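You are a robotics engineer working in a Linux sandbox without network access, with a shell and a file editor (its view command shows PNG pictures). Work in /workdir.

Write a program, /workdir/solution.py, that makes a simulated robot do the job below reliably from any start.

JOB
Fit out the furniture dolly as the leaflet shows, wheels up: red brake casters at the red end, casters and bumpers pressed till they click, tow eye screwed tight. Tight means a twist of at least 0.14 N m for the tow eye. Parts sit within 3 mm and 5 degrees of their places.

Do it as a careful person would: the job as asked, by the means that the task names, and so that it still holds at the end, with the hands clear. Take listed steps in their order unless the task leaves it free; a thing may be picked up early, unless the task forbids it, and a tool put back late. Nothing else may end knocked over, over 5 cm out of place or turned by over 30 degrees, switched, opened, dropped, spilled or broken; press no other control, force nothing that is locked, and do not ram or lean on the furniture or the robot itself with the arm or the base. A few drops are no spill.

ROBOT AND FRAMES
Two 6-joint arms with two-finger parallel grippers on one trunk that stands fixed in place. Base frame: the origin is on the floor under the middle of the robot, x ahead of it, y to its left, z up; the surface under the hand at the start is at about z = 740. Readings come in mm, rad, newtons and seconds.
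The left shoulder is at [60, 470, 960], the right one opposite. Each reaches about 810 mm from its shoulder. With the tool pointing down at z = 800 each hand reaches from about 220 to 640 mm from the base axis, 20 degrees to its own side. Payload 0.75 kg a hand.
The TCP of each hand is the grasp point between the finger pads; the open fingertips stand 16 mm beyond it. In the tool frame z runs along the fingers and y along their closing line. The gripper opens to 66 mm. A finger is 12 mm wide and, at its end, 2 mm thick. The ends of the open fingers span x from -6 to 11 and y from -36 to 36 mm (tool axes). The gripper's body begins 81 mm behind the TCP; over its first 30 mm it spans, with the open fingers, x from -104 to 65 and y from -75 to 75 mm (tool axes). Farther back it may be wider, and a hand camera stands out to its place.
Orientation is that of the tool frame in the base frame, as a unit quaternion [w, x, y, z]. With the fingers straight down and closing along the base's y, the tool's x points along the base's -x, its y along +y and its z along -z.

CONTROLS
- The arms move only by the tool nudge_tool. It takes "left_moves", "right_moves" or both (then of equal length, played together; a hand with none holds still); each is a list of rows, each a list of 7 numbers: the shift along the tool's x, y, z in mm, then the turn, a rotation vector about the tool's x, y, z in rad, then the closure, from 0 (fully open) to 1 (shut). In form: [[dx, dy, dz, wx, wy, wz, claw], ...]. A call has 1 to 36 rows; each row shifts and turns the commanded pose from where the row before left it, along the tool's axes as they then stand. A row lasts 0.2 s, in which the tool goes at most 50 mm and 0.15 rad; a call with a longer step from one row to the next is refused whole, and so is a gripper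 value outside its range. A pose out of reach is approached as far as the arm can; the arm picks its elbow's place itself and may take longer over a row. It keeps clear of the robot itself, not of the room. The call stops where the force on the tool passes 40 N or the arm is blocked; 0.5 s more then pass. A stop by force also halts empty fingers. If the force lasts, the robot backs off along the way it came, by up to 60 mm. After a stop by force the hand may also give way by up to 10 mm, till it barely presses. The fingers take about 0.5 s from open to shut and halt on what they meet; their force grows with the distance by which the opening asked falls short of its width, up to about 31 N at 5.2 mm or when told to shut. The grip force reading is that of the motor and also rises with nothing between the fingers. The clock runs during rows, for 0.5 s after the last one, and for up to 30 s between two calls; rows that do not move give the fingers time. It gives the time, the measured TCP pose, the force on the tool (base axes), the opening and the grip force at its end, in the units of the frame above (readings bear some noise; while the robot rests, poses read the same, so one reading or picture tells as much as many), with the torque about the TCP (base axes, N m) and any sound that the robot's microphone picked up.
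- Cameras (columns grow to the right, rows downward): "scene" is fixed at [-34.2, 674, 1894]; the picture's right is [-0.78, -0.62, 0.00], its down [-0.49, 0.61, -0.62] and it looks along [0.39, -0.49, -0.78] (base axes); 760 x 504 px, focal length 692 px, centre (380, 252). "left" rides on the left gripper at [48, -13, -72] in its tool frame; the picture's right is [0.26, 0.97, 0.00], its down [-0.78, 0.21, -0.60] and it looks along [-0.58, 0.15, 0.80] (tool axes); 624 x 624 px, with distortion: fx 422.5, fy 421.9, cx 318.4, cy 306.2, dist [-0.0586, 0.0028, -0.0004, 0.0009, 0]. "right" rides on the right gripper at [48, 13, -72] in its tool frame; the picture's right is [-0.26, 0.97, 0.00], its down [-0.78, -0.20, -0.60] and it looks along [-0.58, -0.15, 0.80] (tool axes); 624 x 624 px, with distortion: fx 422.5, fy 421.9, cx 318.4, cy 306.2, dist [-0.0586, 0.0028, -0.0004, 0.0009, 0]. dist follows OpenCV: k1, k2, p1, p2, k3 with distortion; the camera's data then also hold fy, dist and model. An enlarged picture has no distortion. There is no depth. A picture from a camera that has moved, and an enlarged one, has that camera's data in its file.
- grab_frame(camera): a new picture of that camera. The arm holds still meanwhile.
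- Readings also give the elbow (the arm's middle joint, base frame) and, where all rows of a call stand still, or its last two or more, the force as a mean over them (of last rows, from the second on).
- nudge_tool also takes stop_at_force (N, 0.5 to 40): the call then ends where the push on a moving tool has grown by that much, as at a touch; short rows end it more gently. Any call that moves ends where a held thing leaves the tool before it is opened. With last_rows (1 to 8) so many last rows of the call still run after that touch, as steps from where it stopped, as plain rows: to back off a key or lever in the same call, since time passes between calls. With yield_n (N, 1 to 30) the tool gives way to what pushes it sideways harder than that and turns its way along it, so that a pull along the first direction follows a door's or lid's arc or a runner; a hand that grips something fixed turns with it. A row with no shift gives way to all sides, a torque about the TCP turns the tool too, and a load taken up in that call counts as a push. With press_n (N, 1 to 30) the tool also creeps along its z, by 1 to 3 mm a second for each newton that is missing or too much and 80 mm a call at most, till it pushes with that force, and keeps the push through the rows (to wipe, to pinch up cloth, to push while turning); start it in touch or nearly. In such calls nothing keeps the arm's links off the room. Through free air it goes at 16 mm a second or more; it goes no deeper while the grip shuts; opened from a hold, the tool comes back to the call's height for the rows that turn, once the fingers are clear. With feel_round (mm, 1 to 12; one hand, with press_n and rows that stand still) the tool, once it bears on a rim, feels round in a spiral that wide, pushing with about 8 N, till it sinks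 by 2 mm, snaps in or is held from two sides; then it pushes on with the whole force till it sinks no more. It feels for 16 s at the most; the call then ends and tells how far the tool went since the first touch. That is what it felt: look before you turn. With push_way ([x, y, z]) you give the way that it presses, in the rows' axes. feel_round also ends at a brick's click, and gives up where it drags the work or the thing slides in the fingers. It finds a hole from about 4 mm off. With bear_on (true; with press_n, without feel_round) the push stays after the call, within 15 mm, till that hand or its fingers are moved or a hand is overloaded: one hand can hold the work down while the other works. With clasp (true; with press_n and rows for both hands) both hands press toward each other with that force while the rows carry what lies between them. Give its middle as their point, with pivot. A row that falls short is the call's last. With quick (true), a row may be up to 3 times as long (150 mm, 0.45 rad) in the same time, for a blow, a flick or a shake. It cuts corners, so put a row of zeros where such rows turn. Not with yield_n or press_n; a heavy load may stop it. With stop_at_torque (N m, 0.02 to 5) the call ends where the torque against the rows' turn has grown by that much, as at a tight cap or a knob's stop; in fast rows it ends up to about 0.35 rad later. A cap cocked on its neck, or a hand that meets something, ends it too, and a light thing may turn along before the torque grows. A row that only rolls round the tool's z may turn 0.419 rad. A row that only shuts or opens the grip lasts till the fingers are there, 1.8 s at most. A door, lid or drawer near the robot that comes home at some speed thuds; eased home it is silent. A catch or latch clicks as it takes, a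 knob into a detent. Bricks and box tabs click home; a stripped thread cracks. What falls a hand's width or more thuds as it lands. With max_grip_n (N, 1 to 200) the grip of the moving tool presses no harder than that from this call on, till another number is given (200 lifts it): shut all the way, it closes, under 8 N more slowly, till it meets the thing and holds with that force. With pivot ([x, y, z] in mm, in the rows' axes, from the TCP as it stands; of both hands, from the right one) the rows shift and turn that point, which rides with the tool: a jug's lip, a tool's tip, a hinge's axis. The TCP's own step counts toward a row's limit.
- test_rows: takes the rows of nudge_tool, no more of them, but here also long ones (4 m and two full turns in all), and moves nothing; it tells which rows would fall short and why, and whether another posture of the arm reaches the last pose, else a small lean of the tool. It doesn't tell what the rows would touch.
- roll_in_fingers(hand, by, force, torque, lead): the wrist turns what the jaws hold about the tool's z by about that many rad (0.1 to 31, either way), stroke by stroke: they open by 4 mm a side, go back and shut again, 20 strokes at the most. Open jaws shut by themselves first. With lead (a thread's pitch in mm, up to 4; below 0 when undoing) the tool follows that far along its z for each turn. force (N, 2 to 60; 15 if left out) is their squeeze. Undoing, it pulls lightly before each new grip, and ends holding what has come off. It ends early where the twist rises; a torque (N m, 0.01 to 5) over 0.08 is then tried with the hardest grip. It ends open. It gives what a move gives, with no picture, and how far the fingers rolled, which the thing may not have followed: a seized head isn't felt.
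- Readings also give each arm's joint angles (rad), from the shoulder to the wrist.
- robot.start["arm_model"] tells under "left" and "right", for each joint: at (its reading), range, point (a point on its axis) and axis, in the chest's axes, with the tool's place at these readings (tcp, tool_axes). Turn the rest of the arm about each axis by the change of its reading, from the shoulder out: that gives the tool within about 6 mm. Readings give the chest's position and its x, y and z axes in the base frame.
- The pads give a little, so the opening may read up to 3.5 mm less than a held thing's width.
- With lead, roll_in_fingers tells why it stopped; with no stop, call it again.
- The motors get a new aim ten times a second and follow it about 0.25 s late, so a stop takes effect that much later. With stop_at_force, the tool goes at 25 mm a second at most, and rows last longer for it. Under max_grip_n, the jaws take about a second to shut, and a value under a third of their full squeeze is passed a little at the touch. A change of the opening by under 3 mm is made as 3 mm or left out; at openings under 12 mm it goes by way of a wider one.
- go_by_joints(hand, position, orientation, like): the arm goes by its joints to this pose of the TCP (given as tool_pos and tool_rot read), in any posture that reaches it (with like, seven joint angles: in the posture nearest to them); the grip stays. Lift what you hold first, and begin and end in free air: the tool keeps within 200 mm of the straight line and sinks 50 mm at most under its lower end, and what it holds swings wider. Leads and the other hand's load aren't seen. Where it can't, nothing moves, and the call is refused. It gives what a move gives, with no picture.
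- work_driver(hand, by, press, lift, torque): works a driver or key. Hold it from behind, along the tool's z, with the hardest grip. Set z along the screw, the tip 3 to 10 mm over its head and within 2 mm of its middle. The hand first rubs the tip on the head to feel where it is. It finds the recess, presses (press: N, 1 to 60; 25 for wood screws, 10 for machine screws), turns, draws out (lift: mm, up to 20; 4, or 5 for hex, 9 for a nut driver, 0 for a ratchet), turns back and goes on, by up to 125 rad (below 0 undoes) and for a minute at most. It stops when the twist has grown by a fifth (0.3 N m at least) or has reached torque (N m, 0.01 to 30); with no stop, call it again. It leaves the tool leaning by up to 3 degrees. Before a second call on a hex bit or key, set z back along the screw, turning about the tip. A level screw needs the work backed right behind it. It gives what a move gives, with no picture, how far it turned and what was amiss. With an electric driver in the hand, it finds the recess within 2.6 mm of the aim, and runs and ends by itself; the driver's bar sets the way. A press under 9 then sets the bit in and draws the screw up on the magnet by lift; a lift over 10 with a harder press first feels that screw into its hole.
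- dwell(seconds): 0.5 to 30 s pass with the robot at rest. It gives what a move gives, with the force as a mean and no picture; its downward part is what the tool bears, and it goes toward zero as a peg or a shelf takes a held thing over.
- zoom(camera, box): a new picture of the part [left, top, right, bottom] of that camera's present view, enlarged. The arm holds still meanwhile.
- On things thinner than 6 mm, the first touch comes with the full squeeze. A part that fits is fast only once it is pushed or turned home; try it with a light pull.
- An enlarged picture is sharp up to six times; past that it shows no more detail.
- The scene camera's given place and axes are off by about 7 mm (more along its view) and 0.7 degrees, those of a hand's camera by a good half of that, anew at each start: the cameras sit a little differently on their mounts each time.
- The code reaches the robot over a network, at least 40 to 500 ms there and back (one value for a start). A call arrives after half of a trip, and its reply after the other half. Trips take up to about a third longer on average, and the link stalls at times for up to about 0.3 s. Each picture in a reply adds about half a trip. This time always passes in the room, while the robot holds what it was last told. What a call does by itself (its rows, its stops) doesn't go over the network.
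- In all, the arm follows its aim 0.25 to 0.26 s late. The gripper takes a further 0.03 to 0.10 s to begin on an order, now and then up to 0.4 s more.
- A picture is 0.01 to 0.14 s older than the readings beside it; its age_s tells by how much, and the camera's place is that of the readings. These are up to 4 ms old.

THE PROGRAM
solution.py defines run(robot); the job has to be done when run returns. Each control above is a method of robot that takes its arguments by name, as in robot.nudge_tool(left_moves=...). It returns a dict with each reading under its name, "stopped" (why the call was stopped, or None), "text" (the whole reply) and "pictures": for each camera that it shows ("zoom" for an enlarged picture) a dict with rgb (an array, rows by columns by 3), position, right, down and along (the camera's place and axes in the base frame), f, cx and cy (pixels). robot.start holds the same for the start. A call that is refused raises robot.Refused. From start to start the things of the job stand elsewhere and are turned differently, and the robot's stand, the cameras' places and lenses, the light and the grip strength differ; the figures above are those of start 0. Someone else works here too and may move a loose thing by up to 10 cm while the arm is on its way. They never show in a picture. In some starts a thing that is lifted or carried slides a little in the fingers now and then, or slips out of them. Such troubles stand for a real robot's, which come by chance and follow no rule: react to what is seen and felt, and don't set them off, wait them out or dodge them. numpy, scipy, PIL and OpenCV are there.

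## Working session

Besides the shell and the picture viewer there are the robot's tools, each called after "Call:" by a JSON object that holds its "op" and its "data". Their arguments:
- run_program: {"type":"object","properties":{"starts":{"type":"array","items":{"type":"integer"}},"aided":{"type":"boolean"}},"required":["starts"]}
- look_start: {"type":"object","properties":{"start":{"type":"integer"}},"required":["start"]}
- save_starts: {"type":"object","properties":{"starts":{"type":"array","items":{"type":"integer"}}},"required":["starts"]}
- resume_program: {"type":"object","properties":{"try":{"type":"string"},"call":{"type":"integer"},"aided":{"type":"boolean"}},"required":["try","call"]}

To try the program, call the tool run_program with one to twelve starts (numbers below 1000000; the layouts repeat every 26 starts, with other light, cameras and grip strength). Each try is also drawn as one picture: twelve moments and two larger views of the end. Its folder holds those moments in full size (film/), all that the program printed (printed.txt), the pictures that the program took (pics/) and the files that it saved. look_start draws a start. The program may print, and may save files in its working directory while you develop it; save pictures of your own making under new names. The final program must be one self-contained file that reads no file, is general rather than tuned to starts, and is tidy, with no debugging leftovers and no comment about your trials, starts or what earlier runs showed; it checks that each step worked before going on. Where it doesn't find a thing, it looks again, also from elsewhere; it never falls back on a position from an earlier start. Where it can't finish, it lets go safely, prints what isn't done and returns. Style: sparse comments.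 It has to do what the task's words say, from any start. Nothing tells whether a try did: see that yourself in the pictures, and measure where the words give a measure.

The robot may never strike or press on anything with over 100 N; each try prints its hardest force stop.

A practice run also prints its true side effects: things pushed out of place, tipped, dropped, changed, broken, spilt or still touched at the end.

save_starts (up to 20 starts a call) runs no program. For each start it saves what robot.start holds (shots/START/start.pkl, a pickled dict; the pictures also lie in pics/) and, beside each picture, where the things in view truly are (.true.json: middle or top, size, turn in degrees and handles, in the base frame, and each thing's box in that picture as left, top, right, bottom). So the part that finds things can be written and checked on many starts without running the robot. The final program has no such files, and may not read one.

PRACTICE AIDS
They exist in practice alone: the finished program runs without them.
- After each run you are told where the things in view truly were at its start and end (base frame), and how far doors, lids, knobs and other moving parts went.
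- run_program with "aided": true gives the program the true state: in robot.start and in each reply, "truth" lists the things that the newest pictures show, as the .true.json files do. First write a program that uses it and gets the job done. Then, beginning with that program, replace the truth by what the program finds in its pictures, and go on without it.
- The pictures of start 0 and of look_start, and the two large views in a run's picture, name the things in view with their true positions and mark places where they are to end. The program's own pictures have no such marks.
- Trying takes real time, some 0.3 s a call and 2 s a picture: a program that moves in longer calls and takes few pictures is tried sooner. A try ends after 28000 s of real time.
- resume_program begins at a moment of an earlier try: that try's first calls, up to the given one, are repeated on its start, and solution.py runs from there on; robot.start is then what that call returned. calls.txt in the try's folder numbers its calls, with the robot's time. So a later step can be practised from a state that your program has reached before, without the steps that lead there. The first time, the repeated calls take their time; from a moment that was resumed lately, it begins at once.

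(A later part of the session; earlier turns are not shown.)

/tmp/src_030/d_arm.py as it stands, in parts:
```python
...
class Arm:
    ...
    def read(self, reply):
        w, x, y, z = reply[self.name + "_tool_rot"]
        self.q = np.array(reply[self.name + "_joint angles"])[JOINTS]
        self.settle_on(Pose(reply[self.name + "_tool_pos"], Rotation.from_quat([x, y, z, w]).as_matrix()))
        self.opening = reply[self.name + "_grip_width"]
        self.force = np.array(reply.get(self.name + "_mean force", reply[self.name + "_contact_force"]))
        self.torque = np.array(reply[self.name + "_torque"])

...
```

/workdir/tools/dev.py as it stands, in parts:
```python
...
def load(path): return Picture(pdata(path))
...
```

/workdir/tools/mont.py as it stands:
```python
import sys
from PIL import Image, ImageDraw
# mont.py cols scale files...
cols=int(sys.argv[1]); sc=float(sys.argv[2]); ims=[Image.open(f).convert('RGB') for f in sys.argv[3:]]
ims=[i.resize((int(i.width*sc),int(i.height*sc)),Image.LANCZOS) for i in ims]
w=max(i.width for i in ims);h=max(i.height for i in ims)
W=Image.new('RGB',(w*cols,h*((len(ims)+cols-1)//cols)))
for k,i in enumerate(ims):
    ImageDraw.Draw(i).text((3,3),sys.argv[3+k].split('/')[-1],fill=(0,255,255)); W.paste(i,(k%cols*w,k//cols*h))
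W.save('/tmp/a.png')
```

Call:
{"op": "run_program", "data": {"starts": [228,229,231,233,222,223,225]}}

```text
start 228: the program ran to its end; ended at 1451 s after 521 calls; force stops 0; side effects: none; picture: runs/030_start228/film.png
truly, at the start (base frame, mm): dolly frame middle [510.0, -47.0, 760.0], turned -90.0 degrees; caster bushing middle [283.0, -83.0, 759.0], turned -148.0 degrees; caster bushing middle [678.0, 233.0, 759.0], turned -31.0 degrees; caster bushing middle [308.0, 63.0, 759.0], turned 167.0 degrees; caster bushing middle [292.0, 117.0, 759.0], turned 110.0 degrees; plain caster middle [436.0, -275.0, 784.0], turned 5.0 degrees; plain caster middle [458.0, -415.0, 771.0], turned -87.0 degrees; brake caster middle [525.0, -268.0, 784.0], turned 5.0 degrees; brake caster middle [531.0, -338.0, 784.0], turned 5.0 degrees; end bumper middle [375.0, 195.0, 753.0], turned -7.0 degrees; end bumper middle [326.0, -210.0, 753.0], turned 116.0 degrees; tow eye middle [570.0, 216.0, 789.0], turned -87.0 degrees; caster wheel middle [448.0, -275.0, 817.0], turned to -0.0 degrees (shut 0.0, open 360.0); caster wheel middle [527.0, -268.0, 817.0], turned to 0.0 degrees (shut 0.0, open 360.0); caster wheel middle [533.0, -338.0, 817.0], turned to 0.0 degrees (shut 0.0, open 360.0); caster block middle [477.0, -307.0, 757.0], turned -85.0 degrees
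truly, at the end (base frame, mm): dolly frame middle [432.0, -33.0, 760.0], turned -103.0 degrees; caster bushing middle [484.0, -173.0, 772.0], turned 22.0 degrees; caster bushing middle [381.0, 108.0, 772.0], turned -121.0 degrees; caster bushing middle [323.0, -136.0, 772.0], turned -177.0 degrees; caster bushing middle [541.0, 70.0, 772.0], turned -138.0 degrees; plain caster middle [543.0, 72.0, 801.0], turned 41.0 degrees; plain caster middle [381.0, 110.0, 801.0], turned 66.0 degrees; brake caster middle [493.0, -166.0, 801.0], turned 40.0 degrees; brake caster middle [332.0, -128.0, 801.0], turned 40.0 degrees; end bumper middle [467.0, 115.0, 775.0], turned -103.0 degrees; end bumper middle [397.0, -181.0, 775.0], turned 77.0 degrees; tow eye middle [352.0, -14.0, 796.0], turned 1.0 degrees; worn brake middle [330.0, -575.0, 756.0], turned 90.0 degrees; scrap tray middle [480.0, -479.0, 754.0], turned -89.0 degrees; caster block middle [472.0, -310.0, 757.0], turned -85.0 degrees; tension knob middle [330.0, -670.0, 752.0], turned 90.0 degrees
truly, parts that move: caster wheel turns from 0 (shut) to 360 (open) degrees: -0 at the start, -0 to -0 on the way, -0 at the end; caster wheel turns from 0 (shut) to 360 (open) degrees: 0 at the start, 0 to 0 on the way, 0 at the end; caster wheel turns from 0 (shut) to 360 (open) degrees: 0 at the start, 0 to 0 on the way, 0 at the end; caster wheel turns from 0 (shut) to 360 (open) degrees: 20 at the start, 20 to 20 on the way, 20 at the end; caster wheel turns from 0 (shut) to 360 (open) degrees: 20 at the start, 20 to 20 on the way, 20 at the end; caster wheel turns from 0 (shut) to 360 (open) degrees: -0 at the start, -0 to -0 on the way, -0 at the end; caster wheel turns from 0 (shut) to 360 (open) degrees: -0 at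 the start, -0 to -0 on the way, -0 at the end; caster wheel turns from 0 (shut) to 360 (open) degrees: -0 at the start, -0 to -0 on the way, -0 at the end
The dolly is fitted out.

start 229: the program ran to its end; ended at 1254 s after 621 calls; force stops 0; side effects: none; picture: runs/030_start229/film.png
truly, at the start (base frame, mm): dolly frame middle [525.0, 90.0, 760.0], turned -90.0 degrees; caster bushing middle [340.0, 76.0, 759.0], turned -129.0 degrees; caster bushing middle [524.0, 402.0, 764.0], turned -156.0 degrees; caster bushing middle [380.0, 192.0, 759.0], turned 112.0 degrees; caster bushing middle [384.0, 396.0, 759.0], turned -37.0 degrees; plain caster middle [497.0, -128.0, 784.0], turned -12.0 degrees; plain caster middle [472.0, -275.0, 756.0], turned 85.0 degrees; brake caster middle [560.0, -92.0, 769.0], turned -163.0 degrees; brake caster middle [570.0, -216.0, 784.0], turned -12.0 degrees; end bumper middle [398.0, 336.0, 753.0], turned -89.0 degrees; end bumper middle [363.0, -203.0, 753.0], turned 10.0 degrees; tow eye middle [591.0, 338.0, 789.0], turned -87.0 degrees; caster wheel middle [508.0, -131.0, 817.0], turned to 0.0 degrees (shut 0.0, open 360.0); caster wheel middle [551.0, -69.0, 791.0], turned to -2.9 degrees (shut 0.0, open 360.0); bushing block middle [536.0, 336.0, 757.0], turned -87.0 degrees; caster block middle [526.0, -170.0, 757.0], turned -102.0 degrees
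truly, at the end (base frame, mm): dolly frame middle [405.0, 63.0, 760.0], turned -83.0 degrees; caster bushing middle [471.0, 197.0, 772.0], turned 75.0 degrees; caster bushing middle [307.0, 176.0, 772.0], turned 65.0 degrees; caster bushing middle [339.0, -72.0, 772.0], turned 77.0 degrees; caster bushing middle [503.0, -51.0, 772.0], turned -151.0 degrees; plain caster middle [308.0, 178.0, 801.0], turned 61.0 degrees; plain caster middle [473.0, 197.0, 801.0], turned -11.0 degrees; brake caster middle [346.0, -82.0, 801.0], turned -58.0 degrees; brake caster middle [514.0, -48.0, 801.0], turned 13.0 degrees; end bumper middle [385.0, 213.0, 775.0], turned -82.0 degrees; end bumper middle [424.0, -88.0, 775.0], turned 98.0 degrees; tow eye middle [323.0, 51.0, 796.0], turned -63.0 degrees; worn brake middle [380.0, -475.0, 756.0], turned 90.0 degrees; tension knob middle [380.0, -570.0, 752.0], turned 90.0 degrees; caster wheel middle [314.0, 188.0, 834.0], turned to -0.0 degrees (shut 0.0, open 360.0); film dispenser stand middle [505.0, -525.0, 817.0], turned -90.0 degrees
truly, parts that move: caster wheel turns from 0 (shut) to 360 (open) degrees: 0 at the start, 0 to 0 on the way, 0 at the end; caster wheel turns from 0 (shut) to 360 (open) degrees: -2.9 at the start, -2.9 to -2.9 on the way, -2.9 at the end; caster wheel turns from 0 (shut) to 360 (open) degrees: 0 at the start, 0 to 0 on the way, 0 at the end; caster wheel turns from 0 (shut) to 360 (open) degrees: 0 at the start, 0 to 0 on the way, 0 at the end; caster wheel turns from 0 (shut) to 360 (open) degrees: -2.9 at the start, -29.8 to 3.2 on the way, -0 at the end; caster wheel turns from 0 (shut) to 360 (open) degrees: -2.9 at the start, -2.9 to -2.9 on the way, -2.9 at the end; caster wheel turns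 from 0 (shut) to 360 (open) degrees: -4.2 at the start, -4.2 to -4.2 on the way, -4.2 at the end; caster wheel turns from 0 (shut) to 360 (open) degrees: -0 at the start, -0 to -0 on the way, -0 at the end
The dolly is fitted out.

start 231: the program ran to its end; ended at 1106 s after 563 calls; force stops 0; side effects: none; picture: runs/030_start231/film.png
truly, at the start (base frame, mm): dolly frame middle [530.0, 117.0, 760.0], turned 97.0 degrees; caster bushing middle [558.0, 453.0, 759.0], turned -67.0 degrees; caster bushing middle [349.0, 162.0, 759.0], turned -46.0 degrees; caster bushing middle [340.0, 444.0, 759.0], turned -151.0 degrees; caster bushing middle [302.0, 241.0, 759.0], turned 87.0 degrees; plain caster middle [442.0, -105.0, 784.0], turned 0.0 degrees; plain caster middle [442.0, -175.0, 784.0], turned 0.0 degrees; brake caster middle [532.0, -105.0, 784.0], turned 0.0 degrees; brake caster middle [593.0, -177.0, 758.0], turned -68.0 degrees; end bumper middle [317.0, 356.0, 753.0], turned -9.0 degrees; end bumper middle [310.0, -128.0, 753.0], turned -31.0 degrees; tow eye middle [610.0, 377.0, 789.0], turned -92.0 degrees; caster wheel middle [454.0, -105.0, 817.0], turned to -0.0 degrees (shut 0.0, open 360.0); caster wheel middle [454.0, -175.0, 817.0], turned to 0.0 degrees (shut 0.0, open 360.0); caster wheel middle [534.0, -105.0, 817.0], turned to 0.0 degrees (shut 0.0, open 360.0); caster block middle [480.0, -140.0, 757.0], turned -90.0 degrees
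truly, at the end (base frame, mm): dolly frame middle [438.0, 146.0, 760.0], turned 77.0 degrees; caster bushing middle [385.0, 286.0, 772.0], turned -69.0 degrees; caster bushing middle [492.0, 6.0, 772.0], turned -152.0 degrees; caster bushing middle [546.0, 250.0, 772.0], turned 102.0 degrees; caster bushing middle [330.0, 41.0, 772.0], turned -164.0 degrees; plain caster middle [494.0, 7.0, 801.0], turned 29.0 degrees; brake caster middle [553.0, 259.0, 801.0], turned 53.0 degrees; brake caster middle [382.0, 297.0, 801.0], turned 102.0 degrees; end bumper middle [471.0, 294.0, 775.0], turned -102.0 degrees; end bumper middle [405.0, -3.0, 775.0], turned -103.0 degrees; tow eye middle [519.0, 127.0, 796.0], turned -63.0 degrees; worn brake middle [330.0, -425.0, 756.0], turned 90.0 degrees; caster wheel middle [382.0, 299.0, 834.0], turned to 65.6 degrees (shut 0.0, open 360.0); tension knob middle [330.0, -520.0, 752.0], turned 90.0 degrees; top hub middle [330.0, -610.0, 756.0], turned 90.0 degrees; film dispenser stand middle [455.0, -475.0, 817.0], turned -90.0 degrees
truly, parts that move: caster wheel turns from 0 (shut) to 360 (open) degrees: -0 at the start, -0 to -0 on the way, -0 at the end; caster wheel turns from 0 (shut) to 360 (open) degrees: 0 at the start, 0 to 0 on the way, 0 at the end; caster wheel turns from 0 (shut) to 360 (open) degrees: 0 at the start, 0 to 0 on the way, 0 at the end; caster wheel turns from 0 (shut) to 360 (open) degrees: -11.1 at the start, -11.1 to -11.1 on the way, -11.1 at the end; caster wheel turns from 0 (shut) to 360 (open) degrees: -0 at the start, -0.4 to 66.9 on the way, 65.6 at the end; caster wheel turns from 0 (shut) to 360 (open) degrees: -0 at the start, -0 to -0 on the way, -0 at the end; caster wheel turns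 from 0 (shut) to 360 (open) degrees: 0 at the start, 0 to 0 on the way, 0 at the end; caster wheel turns from 0 (shut) to 360 (open) degrees: 0 at the start, 0 to 0 on the way, 0 at the end
The dolly is fitted out.

start 233: the program ran to its end; ended at 3751 s after 968 calls; force stops 3, the hardest at 45 N; side effects: none; picture: runs/030_start233/film.png
truly, at the start (base frame, mm): dolly frame middle [493.0, 2.0, 760.0], turned -86.0 degrees; caster bushing middle [650.0, 42.0, 759.0], turned -167.0 degrees; caster bushing middle [651.0, -80.0, 759.0], turned -73.0 degrees; caster bushing middle [331.0, 125.0, 759.0], turned -22.0 degrees; caster bushing middle [670.0, 259.0, 759.0], turned -77.0 degrees; plain caster middle [435.0, -236.0, 784.0], turned 16.0 degrees; plain caster middle [471.0, -332.0, 783.0], turned 76.0 degrees; brake caster middle [521.0, -211.0, 784.0], turned 16.0 degrees; brake caster middle [540.0, -278.0, 784.0], turned 16.0 degrees; end bumper middle [337.0, 322.0, 753.0], turned 113.0 degrees; end bumper middle [342.0, -242.0, 753.0], turned 140.0 degrees; tow eye middle [568.0, 279.0, 789.0], turned -88.0 degrees; caster wheel middle [446.0, -233.0, 817.0], turned to -0.0 degrees (shut 0.0, open 360.0); caster wheel middle [523.0, -211.0, 817.0], turned to 0.0 degrees (shut 0.0, open 360.0); caster wheel middle [474.0, -325.0, 817.0], turned to -0.3 degrees (shut 0.0, open 360.0); caster wheel middle [542.0, -278.0, 817.0], turned to 0.0 degrees (shut 0.0, open 360.0)
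truly, at the end (base frame, mm): dolly frame middle [352.0, -17.0, 760.0], turned -87.0 degrees; caster bushing middle [262.0, 103.0, 772.0], turned -12.0 degrees; caster bushing middle [276.0, -147.0, 772.0], turned -108.0 degrees; caster bushing middle [441.0, -137.0, 772.0], turned -33.0 degrees; caster bushing middle [428.0, 111.0, 772.0], turned -138.0 degrees; plain caster middle [524.0, 42.0, 756.0], turned 5.0 degrees; plain caster middle [431.0, 114.0, 804.0], turned 41.0 degrees; brake caster middle [516.0, -211.0, 784.0], turned 18.0 degrees; brake caster middle [537.0, -278.0, 784.0], turned 18.0 degrees; end bumper middle [344.0, 135.0, 775.0], turned -87.0 degrees; end bumper middle [360.0, -169.0, 775.0], turned 94.0 degrees; tow eye middle [269.0, -22.0, 796.0], turned -69.0 degrees; worn brake middle [380.0, -525.0, 756.0], turned 90.0 degrees; tension knob middle [380.0, -620.0, 752.0], turned 90.0 degrees; scrap tray middle [530.0, -422.0, 754.0], turned -90.0 degrees; caster wheel middle [539.0, -277.0, 817.0], turned to 0.0 degrees (shut 0.0, open 360.0)
truly, parts that move: caster wheel turns from 0 (shut) to 360 (open) degrees: -0 at the start, -0 to -0 on the way, 0 at the end; caster wheel turns from 0 (shut) to 360 (open) degrees: 0 at the start, 0 to 0 on the way, -0 at the end; caster wheel turns from 0 (shut) to 360 (open) degrees: -0.3 at the start, -0.3 to -0.3 on the way, -0.3 at the end; caster wheel turns from 0 (shut) to 360 (open) degrees: 0 at the start, 0 to 0 on the way, 0 at the end; caster wheel turns from 0 (shut) to 360 (open) degrees: -0.3 at the start, -68.9 to -0 on the way, 0 at the end; caster wheel turns from 0 (shut) to 360 (open) degrees: -0.3 at the start, -0.3 to -0.3 on the way, -0.3 at the end; caster wheel turns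 from 0 (shut) to 360 (open) degrees: -0.3 at the start, -0.3 to -0.3 on the way, -0.3 at the end; caster wheel turns from 0 (shut) to 360 (open) degrees: -0.3 at the start, -0.3 to -0.3 on the way, -0.3 at the end
Not done: a plain caster at the plain end; a plain caster at the plain end; a brake caster at the red end; a brake caster at the red end

start 222: the program ran to its end; ended at 1311 s after 555 calls; force stops 0; side effects: none; picture: runs/030_start222/film.png
truly, at the start (base frame, mm): dolly frame middle [527.0, -51.0, 760.0], turned -1.0 degrees; caster bushing middle [302.0, 247.0, 759.0], turned -138.0 degrees; caster bushing middle [285.0, -52.0, 759.0], turned 42.0 degrees; caster bushing middle [284.0, 42.0, 759.0], turned -77.0 degrees; caster bushing middle [650.0, 140.0, 759.0], turned 179.0 degrees; plain caster middle [425.0, -216.0, 775.0], turned -94.0 degrees; plain caster middle [481.0, -387.0, 756.0], turned 54.0 degrees; brake caster middle [532.0, -255.0, 784.0], turned 0.0 degrees; brake caster middle [532.0, -325.0, 784.0], turned 0.0 degrees; end bumper middle [348.0, 165.0, 753.0], turned 126.0 degrees; end bumper middle [311.0, -218.0, 753.0], turned 16.0 degrees; tow eye middle [557.0, 212.0, 789.0], turned -83.0 degrees; bushing block middle [503.0, 206.0, 757.0], turned -83.0 degrees; caster wheel middle [435.0, -240.0, 799.0], turned to -2.8 degrees (shut 0.0, open 360.0); caster wheel middle [534.0, -255.0, 817.0], turned to 0.0 degrees (shut 0.0, open 360.0); caster block middle [480.0, -290.0, 757.0], turned -90.0 degrees
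truly, at the end (base frame, mm): dolly frame middle [410.0, -27.0, 760.0], turned -28.0 degrees; caster bushing middle [261.0, -40.0, 772.0], turned -101.0 degrees; caster bushing middle [560.0, -14.0, 772.0], turned -78.0 degrees; caster bushing middle [481.0, -159.0, 772.0], turned 13.0 degrees; caster bushing middle [340.0, 105.0, 772.0], turned 79.0 degrees; plain caster middle [341.0, 107.0, 801.0], turned 43.0 degrees; plain caster middle [262.0, -43.0, 801.0], turned -76.0 degrees; brake caster middle [569.0, -5.0, 801.0], turned 42.0 degrees; brake caster middle [490.0, -150.0, 801.0], turned 44.0 degrees; end bumper middle [544.0, -99.0, 775.0], turned 151.0 degrees; end bumper middle [277.0, 45.0, 775.0], turned -29.0 degrees; tow eye middle [371.0, -100.0, 796.0], turned -88.0 degrees; worn brake middle [330.0, -575.0, 756.0], turned 90.0 degrees; scrap tray middle [480.0, -472.0, 754.0], turned -90.0 degrees; tension knob middle [330.0, -670.0, 752.0], turned 90.0 degrees; caster block middle [480.0, -289.0, 757.0], turned -90.0 degrees
truly, parts that move: caster wheel turns from 0 (shut) to 360 (open) degrees: -2.8 at the start, -2.8 to -2.8 on the way, -2.8 at the end; caster wheel turns from 0 (shut) to 360 (open) degrees: 0 at the start, 0 to 0 on the way, 0 at the end; caster wheel turns from 0 (shut) to 360 (open) degrees: -2.8 at the start, -2.8 to -0 on the way, -0 at the end; caster wheel turns from 0 (shut) to 360 (open) degrees: 0 at the start, 0 to 0 on the way, 0 at the end; caster wheel turns from 0 (shut) to 360 (open) degrees: -0.3 at the start, -0.3 to -0.3 on the way, -0.3 at the end; caster wheel turns from 0 (shut) to 360 (open) degrees: -2.3 at the start, -2.3 to -2.3 on the way, -2.3 at the end; caster wheel turns from 0 (shut) to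 360 (open) degrees: -2.2 at the start, -2.2 to -2.2 on the way, -2.2 at the end; caster wheel turns from 0 (shut) to 360 (open) degrees: -2.2 at the start, -2.2 to -2.2 on the way, -2.2 at the end
The dolly is fitted out.

start 223: the program ran to its end; ended at 1019 s after 525 calls; force stops 1, the hardest at 40 N; side effects: none; picture: runs/030_start223/film.png
truly, at the start (base frame, mm): dolly frame middle [553.0, 11.0, 760.0], turned -97.0 degrees; caster bushing middle [663.0, 237.0, 759.0], turned -68.0 degrees; caster bushing middle [376.0, 134.0, 759.0], turned -147.0 degrees; caster bushing middle [311.0, 166.0, 759.0], turned -4.0 degrees; caster bushing middle [456.0, 360.0, 759.0], turned -24.0 degrees; plain caster middle [493.0, -205.0, 784.0], turned 0.0 degrees; plain caster middle [493.0, -275.0, 784.0], turned 0.0 degrees; brake caster middle [582.0, -205.0, 784.0], turned 0.0 degrees; brake caster middle [569.0, -345.0, 767.0], turned -119.0 degrees; end bumper middle [354.0, 270.0, 753.0], turned 134.0 degrees; end bumper middle [357.0, -159.0, 753.0], turned 166.0 degrees; tow eye middle [603.0, 260.0, 789.0], turned -92.0 degrees; caster wheel middle [504.0, -205.0, 817.0], turned to -0.0 degrees (shut 0.0, open 360.0); caster wheel middle [504.0, -275.0, 817.0], turned to -0.0 degrees (shut 0.0, open 360.0); caster wheel middle [584.0, -205.0, 817.0], turned to 0.0 degrees (shut 0.0, open 360.0); caster block middle [530.0, -240.0, 757.0], turned -90.0 degrees
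truly, at the end (base frame, mm): dolly frame middle [401.0, 5.0, 760.0], turned -90.0 degrees; caster bushing middle [318.0, 129.0, 772.0], turned 154.0 degrees; caster bushing middle [484.0, 130.0, 772.0], turned -164.0 degrees; caster bushing middle [484.0, -120.0, 772.0], turned -52.0 degrees; caster bushing middle [319.0, -121.0, 772.0], turned 165.0 degrees; plain caster middle [485.0, 132.0, 801.0], turned 54.0 degrees; plain caster middle [320.0, 131.0, 801.0], turned 55.0 degrees; brake caster middle [495.0, -114.0, 801.0], turned 29.0 degrees; brake caster middle [326.0, -111.0, 801.0], turned 55.0 degrees; end bumper middle [401.0, 157.0, 775.0], turned -90.0 degrees; end bumper middle [402.0, -147.0, 775.0], turned -90.0 degrees; tow eye middle [319.0, 4.0, 796.0], turned -80.0 degrees; worn brake middle [380.0, -525.0, 756.0], turned 90.0 degrees; tension knob middle [380.0, -620.0, 752.0], turned 90.0 degrees; scrap tray middle [529.0, -424.0, 754.0], turned -91.0 degrees; caster wheel middle [327.0, 141.0, 834.0], turned to -0.0 degrees (shut 0.0, open 360.0)
truly, parts that move: caster wheel turns from 0 (shut) to 360 (open) degrees: -0 at the start, -0 to -0 on the way, -0 at the end; caster wheel turns from 0 (shut) to 360 (open) degrees: -0 at the start, -0 to -0 on the way, -0 at the end; caster wheel turns from 0 (shut) to 360 (open) degrees: 0 at the start, 0 to 0 on the way, 0 at the end; caster wheel turns from 0 (shut) to 360 (open) degrees: -0 at the start, -0 to -0 on the way, -0 at the end; caster wheel turns from 0 (shut) to 360 (open) degrees: 2.5 at the start, 2.5 to 2.5 on the way, 2.5 at the end; caster wheel turns from 0 (shut) to 360 (open) degrees: 0 at the start, 0 to 0 on the way, 0 at the end; caster wheel turns from 0 (shut) to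 360 (open) degrees: -0 at the start, -0 to -0 on the way, -0 at the end; caster wheel turns from 0 (shut) to 360 (open) degrees: -0 at the start, -0 to -0 on the way, -0 at the end
The dolly is fitted out.

start 225: the program ran to its end; ended at 1106 s after 520 calls; force stops 0; side effects: none; picture: runs/030_start225/film.png
truly, at the start (base frame, mm): dolly frame middle [555.0, 10.0, 760.0], turned -178.0 degrees; caster bushing middle [340.0, -53.0, 759.0], turned -172.0 degrees; caster bushing middle [366.0, 289.0, 759.0], turned -30.0 degrees; caster bushing middle [385.0, 225.0, 759.0], turned -85.0 degrees; caster bushing middle [612.0, 304.0, 759.0], turned 81.0 degrees; plain caster middle [575.0, -197.0, 784.0], turned -26.0 degrees; plain caster middle [536.0, -300.0, 776.0], turned 70.0 degrees; brake caster middle [655.0, -236.0, 784.0], turned -26.0 degrees; brake caster middle [624.0, -299.0, 784.0], turned -26.0 degrees; end bumper middle [361.0, 171.0, 753.0], turned -84.0 degrees; end bumper middle [436.0, -156.0, 753.0], turned 87.0 degrees; tow eye middle [607.0, 213.0, 789.0], turned -82.0 degrees; caster wheel middle [585.0, -202.0, 817.0], turned to -0.0 degrees (shut 0.0, open 360.0); caster wheel middle [555.0, -282.0, 799.0], turned to -0.3 degrees (shut 0.0, open 360.0); caster block middle [593.0, -245.0, 757.0], turned -116.0 degrees; caster wheel middle [657.0, -237.0, 817.0], turned to 0.0 degrees (shut 0.0, open 360.0)
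truly, at the end (base frame, mm): dolly frame middle [450.0, -65.0, 760.0], turned -165.0 degrees; caster bushing middle [549.0, 47.0, 772.0], turned -38.0 degrees; caster bushing middle [308.0, -17.0, 772.0], turned 90.0 degrees; caster bushing middle [350.0, -176.0, 772.0], turned 128.0 degrees; caster bushing middle [592.0, -112.0, 772.0], turned 61.0 degrees; plain caster middle [551.0, 49.0, 801.0], turned 51.0 degrees; plain caster middle [593.0, -110.0, 801.0], turned 51.0 degrees; brake caster middle [338.0, -175.0, 801.0], turned 170.0 degrees; brake caster middle [315.0, -8.0, 801.0], turned 51.0 degrees; end bumper middle [303.0, -104.0, 775.0], turned -165.0 degrees; end bumper middle [597.0, -26.0, 775.0], turned -165.0 degrees; tow eye middle [428.0, 15.0, 796.0], turned 154.0 degrees; worn brake middle [380.0, -575.0, 756.0], turned 90.0 degrees; caster wheel middle [336.0, -174.0, 834.0], turned to 0.1 degrees (shut 0.0, open 360.0); tension knob middle [380.0, -670.0, 752.0], turned 90.0 degrees; scrap tray middle [530.0, -472.0, 754.0], turned -90.0 degrees
truly, parts that move: caster wheel turns from 0 (shut) to 360 (open) degrees: -0 at the start, -0 to -0 on the way, -0 at the end; caster wheel turns from 0 (shut) to 360 (open) degrees: -0.3 at the start, -0.3 to -0.3 on the way, -0.3 at the end; caster wheel turns from 0 (shut) to 360 (open) degrees: 0 at the start, 0 to 0 on the way, -0 at the end; caster wheel turns from 0 (shut) to 360 (open) degrees: -0 at the start, -0.3 to 0.1 on the way, 0.1 at the end; caster wheel turns from 0 (shut) to 360 (open) degrees: 0 at the start, 0 to 0 on the way, -0 at the end; caster wheel turns from 0 (shut) to 360 (open) degrees: -0 at the start, -0 to -0 on the way, 0 at the end; caster wheel turns from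 0 (shut) to 360 (open) degrees: -0.1 at the start, -0.1 to -0.1 on the way, -0.1 at the end; caster wheel turns from 0 (shut) to 360 (open) degrees: -0 at the start, -0 to -0 on the way, -0 at the end
The dolly is fitted out.
```

```bash
cd /workdir; ls runs/030_start233 ; ls runs/030_start233/pics | wc -l; head -c 1500 runs/030_start233/calls.txt; cat runs/030_start233/printed.txt | tail
```

```text
calls.txt
film
film.png
pics
printed.txt
solution.py
634
1 8.0 s nudge_tool
2 8.0 s grab_frame
3 8.2 s zoom
4 8.3 s zoom
5 8.4 s zoom
6 12.9 s nudge_tool
7 12.9 s grab_frame
8 17.0 s nudge_tool
9 17.0 s grab_frame
10 20.1 s nudge_tool
11 20.1 s grab_frame
12 23.8 s nudge_tool
13 23.9 s grab_frame
14 29.3 s nudge_tool
15 29.4 s grab_frame
16 32.0 s nudge_tool
17 32.1 s grab_frame
18 34.7 s nudge_tool
19 34.8 s grab_frame
20 37.8 s nudge_tool
21 37.9 s grab_frame
22 42.4 s nudge_tool
23 42.5 s grab_frame
24 47.1 s nudge_tool
25 51.5 s nudge_tool
26 51.6 s grab_frame
27 55.6 s nudge_tool
28 55.7 s grab_frame
29 58.7 s nudge_tool
30 58.8 s grab_frame
31 62.4 s nudge_tool
32 62.5 s grab_frame
33 67.9 s nudge_tool
34 68.0 s grab_frame
35 70.7 s nudge_tool
36 70.7 s grab_frame
37 73.4 s nudge_tool
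38 73.6 s grab_frame
39 76.4 s nudge_tool
40 76.5 s grab_frame
41 80.9 s nudge_tool
42 81.0 s grab_frame
43 114.8 s nudge_tool
44 114.9 s grab_frame
45 131.9 s nudge_tool
46 132.2 s grab_frame
47 150.2 s nudge_tool
48 153.6 s nudge_tool
49 153.6 s grab_frame
50 172.6 s nudge_tool
51 175.4 s nudge_tool
52 175.5 s grab_frame
53 192.8 s nudge_tool
54 192.8 s grab_frame
55 210.2 s nudge_tool
56 210.2 s grab_frame
57 223.1 s nudge_tool
58 229.1 s nudge_tool
59 229.2 s grab_frame
60 231.9 s nudge_tool
61 232.0 s grab_frame
62 233.5 s nudge_tool
63 234.5 s nudge_tool
64 235.8 s nudge_tool
65 237.1 s nudge_tool
66 237.2 s grab_frame
67 244.4 s nudge_tool
68 244.4 s grab_frame
69 247.0 s nudge_tool
70 247.1 s grab_frame
71 249.3 s nudge_tool
72 251.1 s nNot done: a plain caster at the plain end; a plain caster at the plain end; a brake caster at the red end; a brake caster at the red end
```

View /workdir/runs/030_start233/film.png

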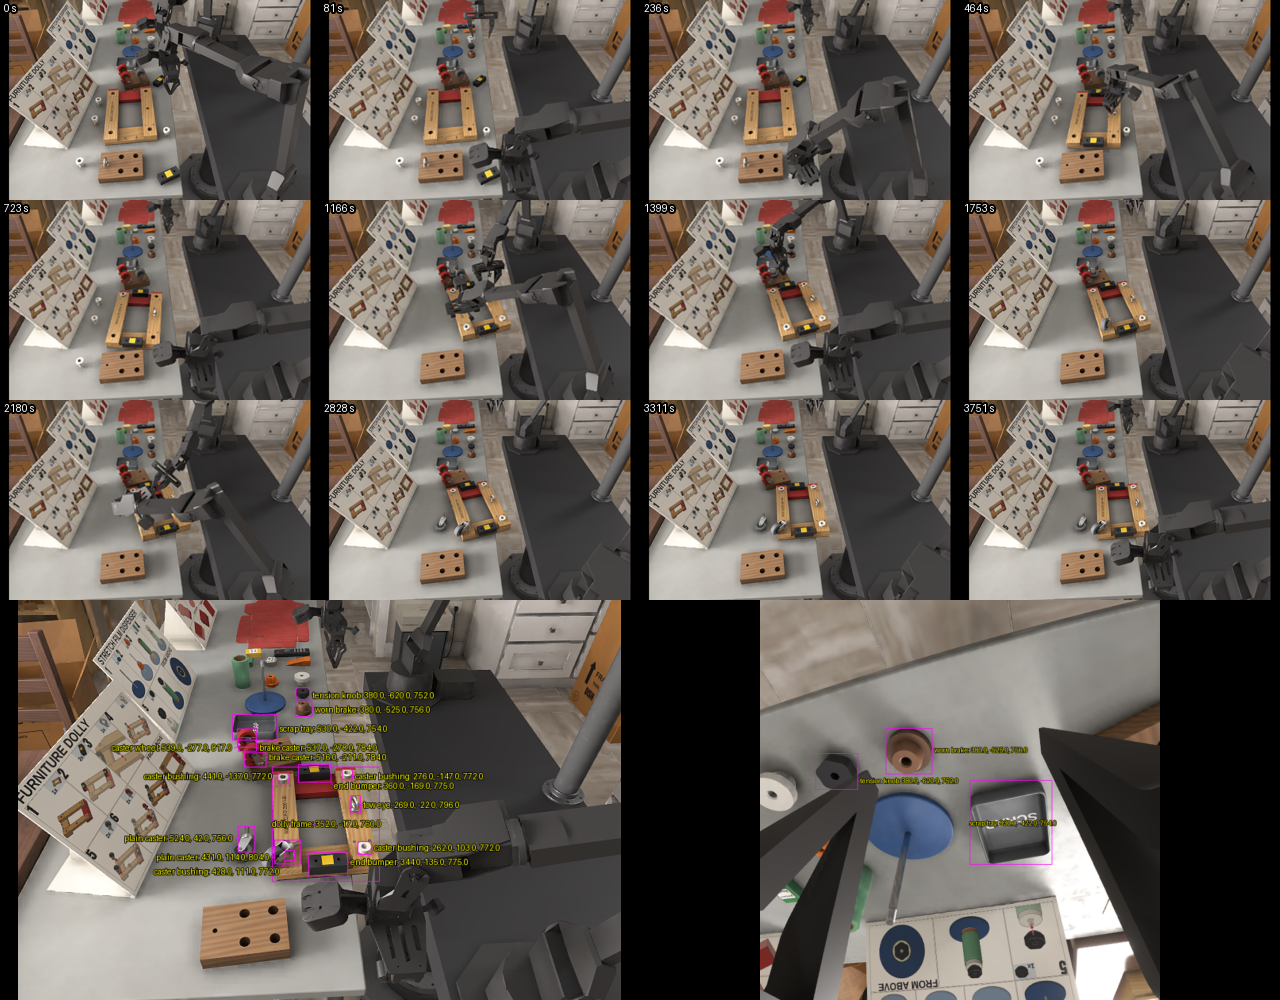

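```bash
cd /workdir; python3 - <<'E'
import glob,json,os,numpy as np
calls=[l.split() for l in open('runs/030_start233/calls.txt')]
pics=sorted((f for f in glob.glob('runs/030_start233/pics/*.png') if not os.path.basename(f).startswith('000')),key=lambda f:int(os.path.basename(f).split('_')[0]))
ns=[c for c in calls if c[3] in('grab_frame','zoom')]
print(len(ns),len(pics)); print(open(pics[200][:-4]+'.json').read()[:400])
out=[]
for c,f in zip(ns,pics):
    if 1300<float(c[1])<2300:
        j=f[:-4]+'.json'; p=json.load(open(j)).get('position') if os.path.exists(j) else None
        out.append(f"{c[0]}@{float(c[1]):.0f} {os.path.basename(f)[:-4]} {np.round(p).astype(int).tolist() if p else ''}")
print('; '.join(out))
E
```

```text
314 314
{"position": [240.5, 476.1, 980.5], "right": [0.2695, 0.9618, -0.0465], "down": [0.7687, -0.1858, 0.612], "along": [0.58, -0.2007, -0.7894], "f": 422.5, "cx": 318.4, "cy": 306.2, "fy": 421.9, "dist": [-0.0586, 0.0028, -0.0004, 0.0009, 0], "model": "radial", "age_s": 0.141}
555@1302 604_left [309, 274, 1006]; 558@1321 608_right [154, -238, 1015]; 560@1337 610_right [242, -272, 978]; 562@1353 612_right [390, -273, 977]; 564@1370 614_right [541, -303, 978]; 566@1384 616_right [238, -155, 982]; 568@1399 619_right [389, -155, 972]; 570@1415 621_right [486, -170, 942]; 572@1431 623_right [236, -438, 980]; 574@1447 625_right [456, -226, 950]; 578@1465 629_right [462, -194, 1021]; 580@1482 632_scene [394, 724, 1514]; 581@1482 633_zoom [394, 724, 1514]; 582@1482 634_zoom [394, 724, 1514]; 583@1482 635_zoom [394, 724, 1514]; 585@1517 637_left [201, 203, 1009]; 588@1534 640_right [303, -199, 975]; 590@1549 642_right [446, -199, 978]; 592@1565 645_right [523, -189, 943]; 594@1581 647_right [273, -66, 984]; 596@1597 649_right [422, -67, 974]; 598@1611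 651_right [485, -122, 944]; 600@1626 653_right [241, -409, 980]; 602@1638 655_right [391, -415, 971]; 604@1656 658_right [458, -224, 960]; 606@1671 660_right [423, -255, 884]; 610@1676 664_right [421, -251, 902]; 612@1683 666_right [343, 39, 912]; 614@1686 668_right [379, 42, 898]; 628@1707 682_right [374, 26, 891]; 631@1718 685_left [422, 35, 980]; 635@1736 689_left [437, 70, 1074]; 637@1753 692_scene [394, 724, 1514]; 638@1754 693_zoom [394, 724, 1514]; 639@1754 694_zoom [394, 724, 1514]; 640@1754 695_zoom [394, 724, 1514]; 642@1788 697_right [220, -260, 1003]; 645@1807 700_left [484, 287, 1004]; 648@1824 703_right [242, -269, 978]; 650@1839 705_right [393, -275, 976]; 652@1854 708_right [540, -304, 976]; 654@1869 710_right [238, -154, 982]; 656@1884 712_right [389, -153, 973]; 658@1899 714_right [483, -168, 937]; 660@1915 716_right [236, -443, 980]; 662@1930 718_right [390, -444, 969]; 664@1945 720_right [541, -444, 974]; 666@1953 723_left [239, -23, 966]; 668@1969 725_left [334, 27, 936]; 670@1983 727_left [455, 94, 883]; 672@1996 729_left [238, 189, 981]; 674@2011 731_left [390, 193, 973]; 676@2026 733_left [491, 222, 936]; 678@2040 735_left [237, 339, 984]; 680@2055 737_left [389, 342, 973]; 682@2071 740_left [538, 340, 974]; 684@2085 742_left [240, 476, 980]; 686@2099 744_left [388, 479, 969]; 688@2114 746_left [539, 480, 974]; 690@2129 748_right [510, -259, 988]; 692@2148 750_right [504, -299, 898]; 698@2154 756_right [504, -296, 920]; 701@2169 759_right [341, 1, 964]; 704@2179 762_left [502, 104, 972]; 706@2180 765_left [485, 75, 956]; 713@2197 772_left [472, 62, 940]; 715@2202 774_left [338, 24, 927]; 717@2205 776_left [375, 58, 926]; 720@2212 779_left [372, 56, 910]; 723@2217 782_left [376, 55, 896]; 736@2237 795_left [364, 54, 890]; 738@2240 797_left [378, 53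, 988]; 740@2260 799_left [504, 44, 858]; 745@2278 804_left [503, 210, 930]; 749@2299 809_left [496, 240, 991]
```

```bash
cd /workdir/runs/030_start233/pics; python3 /workdir/tools/mont.py 5 0.46 660_right.png 664_right.png 666_right.png 668_right.png 682_right.png 685_left.png 689_left.png 727_left.png 776_left.png 779_left.png 782_left.png 795_left.png 797_left.png 799_left.png 804_left.png; sed -n '606,636p;717,745p' ../calls.txt | tr '\n' ';'
```

```text
606 1671.3 s grab_frame;607 1672.8 s nudge_tool;608 1674.2 s nudge_tool;609 1675.4 s nudge_tool;610 1675.5 s grab_frame;611 1682.7 s nudge_tool;612 1682.8 s grab_frame;613 1685.5 s nudge_tool;614 1685.6 s grab_frame;615 1688.6 s nudge_tool;616 1690.4 s nudge_tool;617 1692.5 s nudge_tool;618 1693.9 s nudge_tool;619 1695.3 s nudge_tool;620 1696.4 s nudge_tool;621 1697.8 s nudge_tool;622 1698.9 s nudge_tool;623 1700.3 s nudge_tool;624 1701.7 s nudge_tool;625 1702.8 s nudge_tool;626 1705.6 s nudge_tool;627 1706.9 s nudge_tool;628 1707.0 s grab_frame;629 1713.7 s nudge_tool;630 1717.8 s nudge_tool;631 1717.9 s grab_frame;632 1731.5 s nudge_tool;633 1732.8 s nudge_tool;634 1735.6 s nudge_tool;635 1735.7 s grab_frame;636 1753.3 s nudge_tool;717 2205.3 s grab_frame;718 2209.4 s nudge_tool;719 2211.6 s nudge_tool;720 2211.7 s grab_frame;721 2215.1 s nudge_tool;722 2217.2 s nudge_tool;723 2217.3 s grab_frame;724 2220.8 s nudge_tool;725 2223.2 s nudge_tool;726 2225.0 s nudge_tool;727 2226.4 s nudge_tool;728 2227.5 s nudge_tool;729 2228.7 s nudge_tool;730 2229.8 s nudge_tool;731 2230.7 s nudge_tool;732 2231.9 s nudge_tool;733 2233.0 s nudge_tool;734 2235.8 s nudge_tool;735 2236.9 s nudge_tool;736 2237.0 s grab_frame;737 2240.4 s nudge_tool;738 2240.4 s grab_frame;739 2259.4 s nudge_tool;740 2259.5 s grab_frame;741 2261.1 s nudge_tool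;742 2262.4 s nudge_tool;743 2263.8 s nudge_tool;744 2278.1 s nudge_tool;745 2278.1 s grab_frame;
```

View /tmp/a.png

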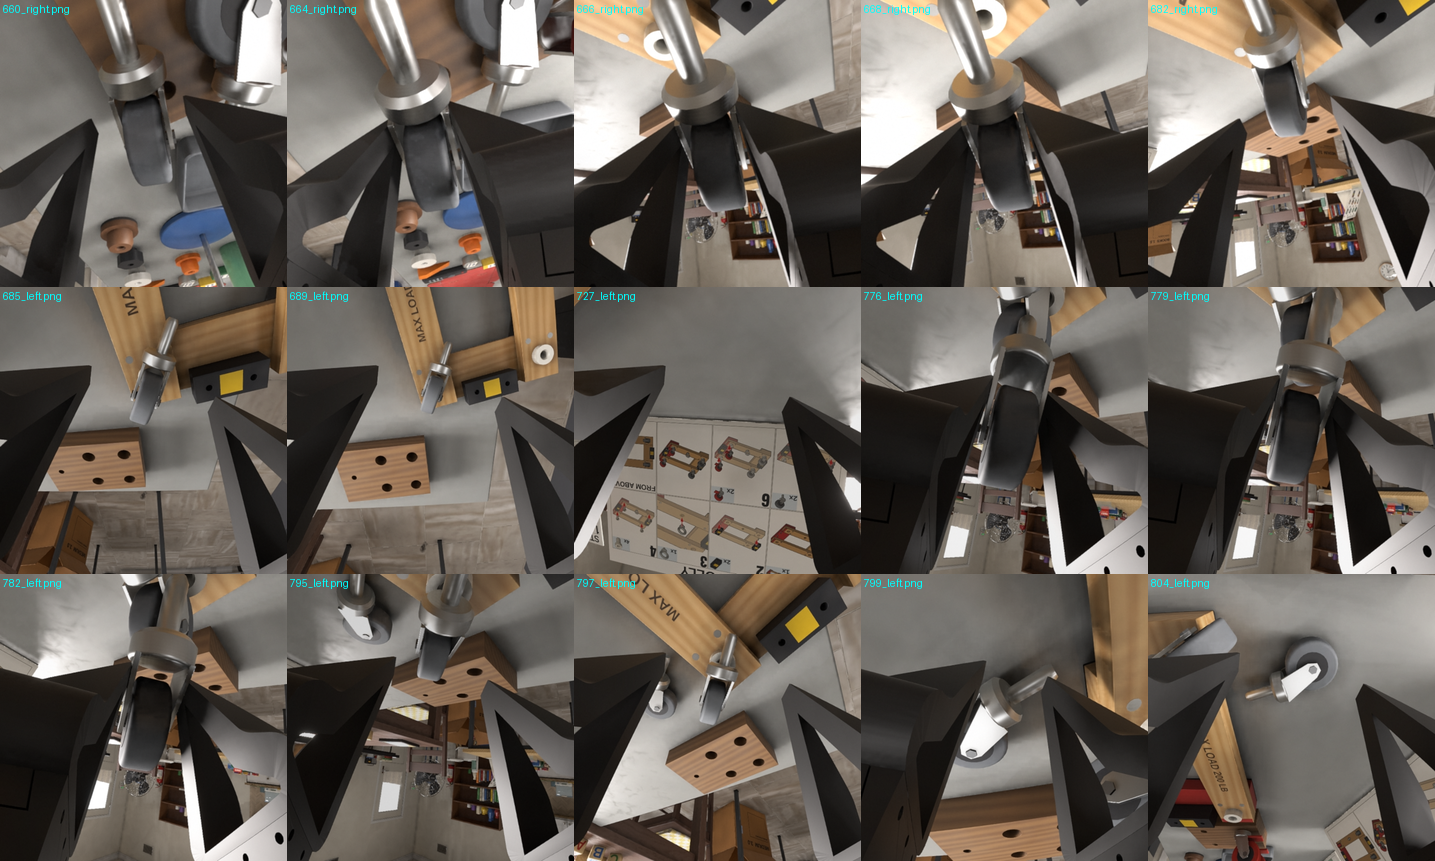

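```bash
cd /workdir; sed -n '/^class Body/,$p' src/e_body.py | sed -n '1,75p'; grep -n "def pdata" -A8 tools/*.py | head -14; sed -n '/^class Picture/,/^def /p' src/a_geom.py | head -40; sed -n '/^def locate/,$p' src/b_model.py
```

```text
class Body:
    ARM_DOUBT = np.r_[vec(0.8, 1, 1.2, 2.5, 2.5, 2.5) * DEG, [6] * 3, 3, 3, 7, [0.3 * DEG] * 3]
    SCENE_DOUBT = np.r_[5, 5, 9, [0.5 * DEG] * 3]
    FRAME_DOUBT = vec(60, 60, 15 * DEG)
    SLOTS = {"left": slice(0, 15), "right": slice(15, 30), "scene": slice(30, 36), "frame": slice(36, 39)}

    def __init__(self, robot):
        self.robot = robot
        self.arms = {name: Arm(name, robot.start) for name in HANDS}
        self.state = np.zeros(39)
        self.cov = np.diag(np.r_[self.ARM_DOUBT, self.ARM_DOUBT, self.SCENE_DOUBT, self.FRAME_DOUBT] ** 2)
        for name, arm in self.arms.items():
            arm.errors = self.state[self.SLOTS[name]]
        self.first_pictures = robot.start["pictures"]
        self.gains = {name: colour_cast(Picture(data)) for name, data in self.first_pictures.items()}
        self.clicks = 0                    # parts heard to snap in, less those heard to pop out

    @property
    def frame(self):
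        return flat(*self.state[self.SLOTS["frame"]])

    def reset_frame(self, pose, shift, spin):
        slot = self.SLOTS["frame"]
        self.state[slot] = (*pose.p[:2], pose.yaw)
        self.cov[slot], self.cov[:, slot] = 0, 0
        self.cov[slot, slot] = np.diag(vec(shift, shift, spin * DEG) ** 2)

    def doubt_frame(self, shift, spin):
        slot = self.SLOTS["frame"]
        self.cov[slot, slot] += np.diag(vec(shift, shift, spin * DEG) ** 2)

    def doubt_scene(self):
        slot = self.SLOTS["scene"]
        self.cov[slot, slot] += np.diag(self.SCENE_DOUBT ** 2)

    def doubt_arm(self, arm, shift):
        """The readings are off by a little more or less in each posture."""
        slot = np.arange(len(self.state))[self.SLOTS[arm.name]][6:9]
        self.cov[slot, slot] += shift ** 2

    def call(self, control, **arguments):
        try:
            reply = getattr(self.robot, control)(**arguments)
        except self.robot.Refused as refusal:
            for arm in self.arms.values():
                arm.lose_aim()
            raise Trouble(str(refusal)) from refusal
        if "left_tool_pos" in reply:
            for arm in self.arms.values():
                arm.read(reply)
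        self.clicks += str(reply.get("heard")).count("snap") - str(reply.get("heard")).count("pop")
        return reply

    def play(self, moves, **options):
        """Play rows for one arm or both; gives the reason if they were stopped."""
        count = max(map(len, moves.values()))
        for first in range(0, count, 36):
            rows = {arm.name + "_moves": (rows + arm.still(count - len(rows)))[first:first + 36] for arm, rows in moves.items()}
            stopped = self.call("nudge_tool", **rows, **options)["stopped"]
            if stopped:
                for arm in moves:
                    arm.lose_aim()
                return stopped

    def follow(self, routes):
        moves = {}
        for arm, poses in routes.items():
            path = [arm.q]
            for pose in poses:
                line = arm.line(path[-1], arm.solve(pose))
                path += line + line[-1:]
            moves[arm] = arm.rows(path[1:])
        stopped = self.play(moves)
        if stopped:
            raise (Trouble if "left the tool" in stopped else Lost)(stopped)
tools/dev.py:5:def pdata(path):
tools/dev.py-6-    path=path.replace('.png',''); j=json.load(open(path+'.json')); j['rgb']=np.array(Image.open(path+'.png').convert('RGB')); return j
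tools/dev.py-7-def load(path): return Picture(pdata(path))
tools/dev.py-8-def draw(pic,items,scale=1,img=None,others=()):
tools/dev.py-9-    img=cv2.resize(np.clip(pic.rgb,0,255).astype(np.uint8),None,fx=scale,fy=scale,interpolation=cv2.INTER_CUBIC) if img is None else img
tools/dev.py-10-    for it in items:
tools/dev.py-11-        solids,pose=it[:2]; col=it[2] if len(it)>2 else (0,255,0)
tools/dev.py-12-        e=Edges(pic,solids,pose,others,3.0)
tools/dev.py-13-        for p,l in zip(e.pixels,e.loose):
class Picture:
    def __init__(self, data):
        self.rgb = np.asarray(data["rgb"])[..., :3].astype(np.float32)
        u, _, v = np.linalg.svd(np.array([data["right"], data["down"], data["along"]], float).T)
        self.given = Pose(data["position"], u @ v)
        self.pose = self.given
        self.f = vec(data["f"], data.get("fy", data["f"]))
        self.centre = vec(data["cx"], data["cy"]) - 0.5
        self.dist = np.array(data.get("dist", np.zeros(5)), float)
        self.size = vec(self.rgb.shape[1], self.rgb.shape[0])
        self.hidden = np.zeros(self.rgb.shape[:2], bool)

    def pixels(self, points):
        depth = np.maximum(points[..., 2], 1.0)
        x, y = np.clip(points[..., 0] / depth, -2, 2), np.clip(points[..., 1] / depth, -2, 2)
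        r = np.minimum(x * x + y * y, 2.5)
        k1, k2, p1, p2, k3 = self.dist
        gain = 1 + r * (k1 + r * (k2 + r * k3))
        xy = np.stack([x * gain + 2 * p1 * x * y + p2 * (r + 2 * x * x),
                       y * gain + 2 * p2 * x * y + p1 * (r + 2 * y * y)], -1)
        return xy * self.f + self.centre

    def project(self, points):
        return self.pixels(self.pose.inv() @ points)

    def rays(self, pixels):
        want = np.asarray(pixels, float)
        ray = np.concatenate([(want - self.centre) / self.f, np.ones(want.shape[:-1] + (1,))], -1)
        for _ in range(4 if self.dist.any() else 0):
            ray[..., :2] += (want - self.pixels(ray)) / self.f
        return ray

    def on_level(self, pixels, z):
        ray = self.rays(pixels) @ self.pose.R.T
        return self.pose.p + ray * ((z - self.pose.p[2]) / np.minimum(ray[..., 2:], -1e-3))

    def shows(self, pixels, margin=3):
        inside = np.all((pixels >= margin) & (pixels <= self.size - 1 - margin), -1)
        at = np.clip(np.rint(pixels), 0, self.size - 1).astype(int)
        return inside & ~self.hidden[at[..., 1], at[..., 0]]
def locate(picture, solids, guesses, cov, radius, others=(), backdrop="table", tries=2):
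    """The best fit of a shape near any of the guessed poses; one far from its guess has to be the better for it."""
    starts = [(score, guess, R) for guess in guesses
              for score, R in slide(picture, solids, guess, radius, others, backdrop, tries)]
    starts.sort(key=lambda start: -start[0])
    fits = {Fit(guesses[0]): 0.0}
    for score, guess, R in starts[:tries]:
        if score > 0.6 * starts[0][0]:
            moved = Pose(guess.turned(R, picture.pose.p).p, guess.R)
            eased = cov + spread(norm(moved.p - guess.p) / 2, 0)
            fit = refine(picture, solids, moved, eased, others, backdrop, guess)
            fits[fit] = min(0.006 * gap(fit.pose, guess) @ np.linalg.solve(cov, gap(fit.pose, guess)), 0.12)
    return max(fits, key=lambda fit: (fit.score - fits[fit]) * min(fit.count, 40))
```

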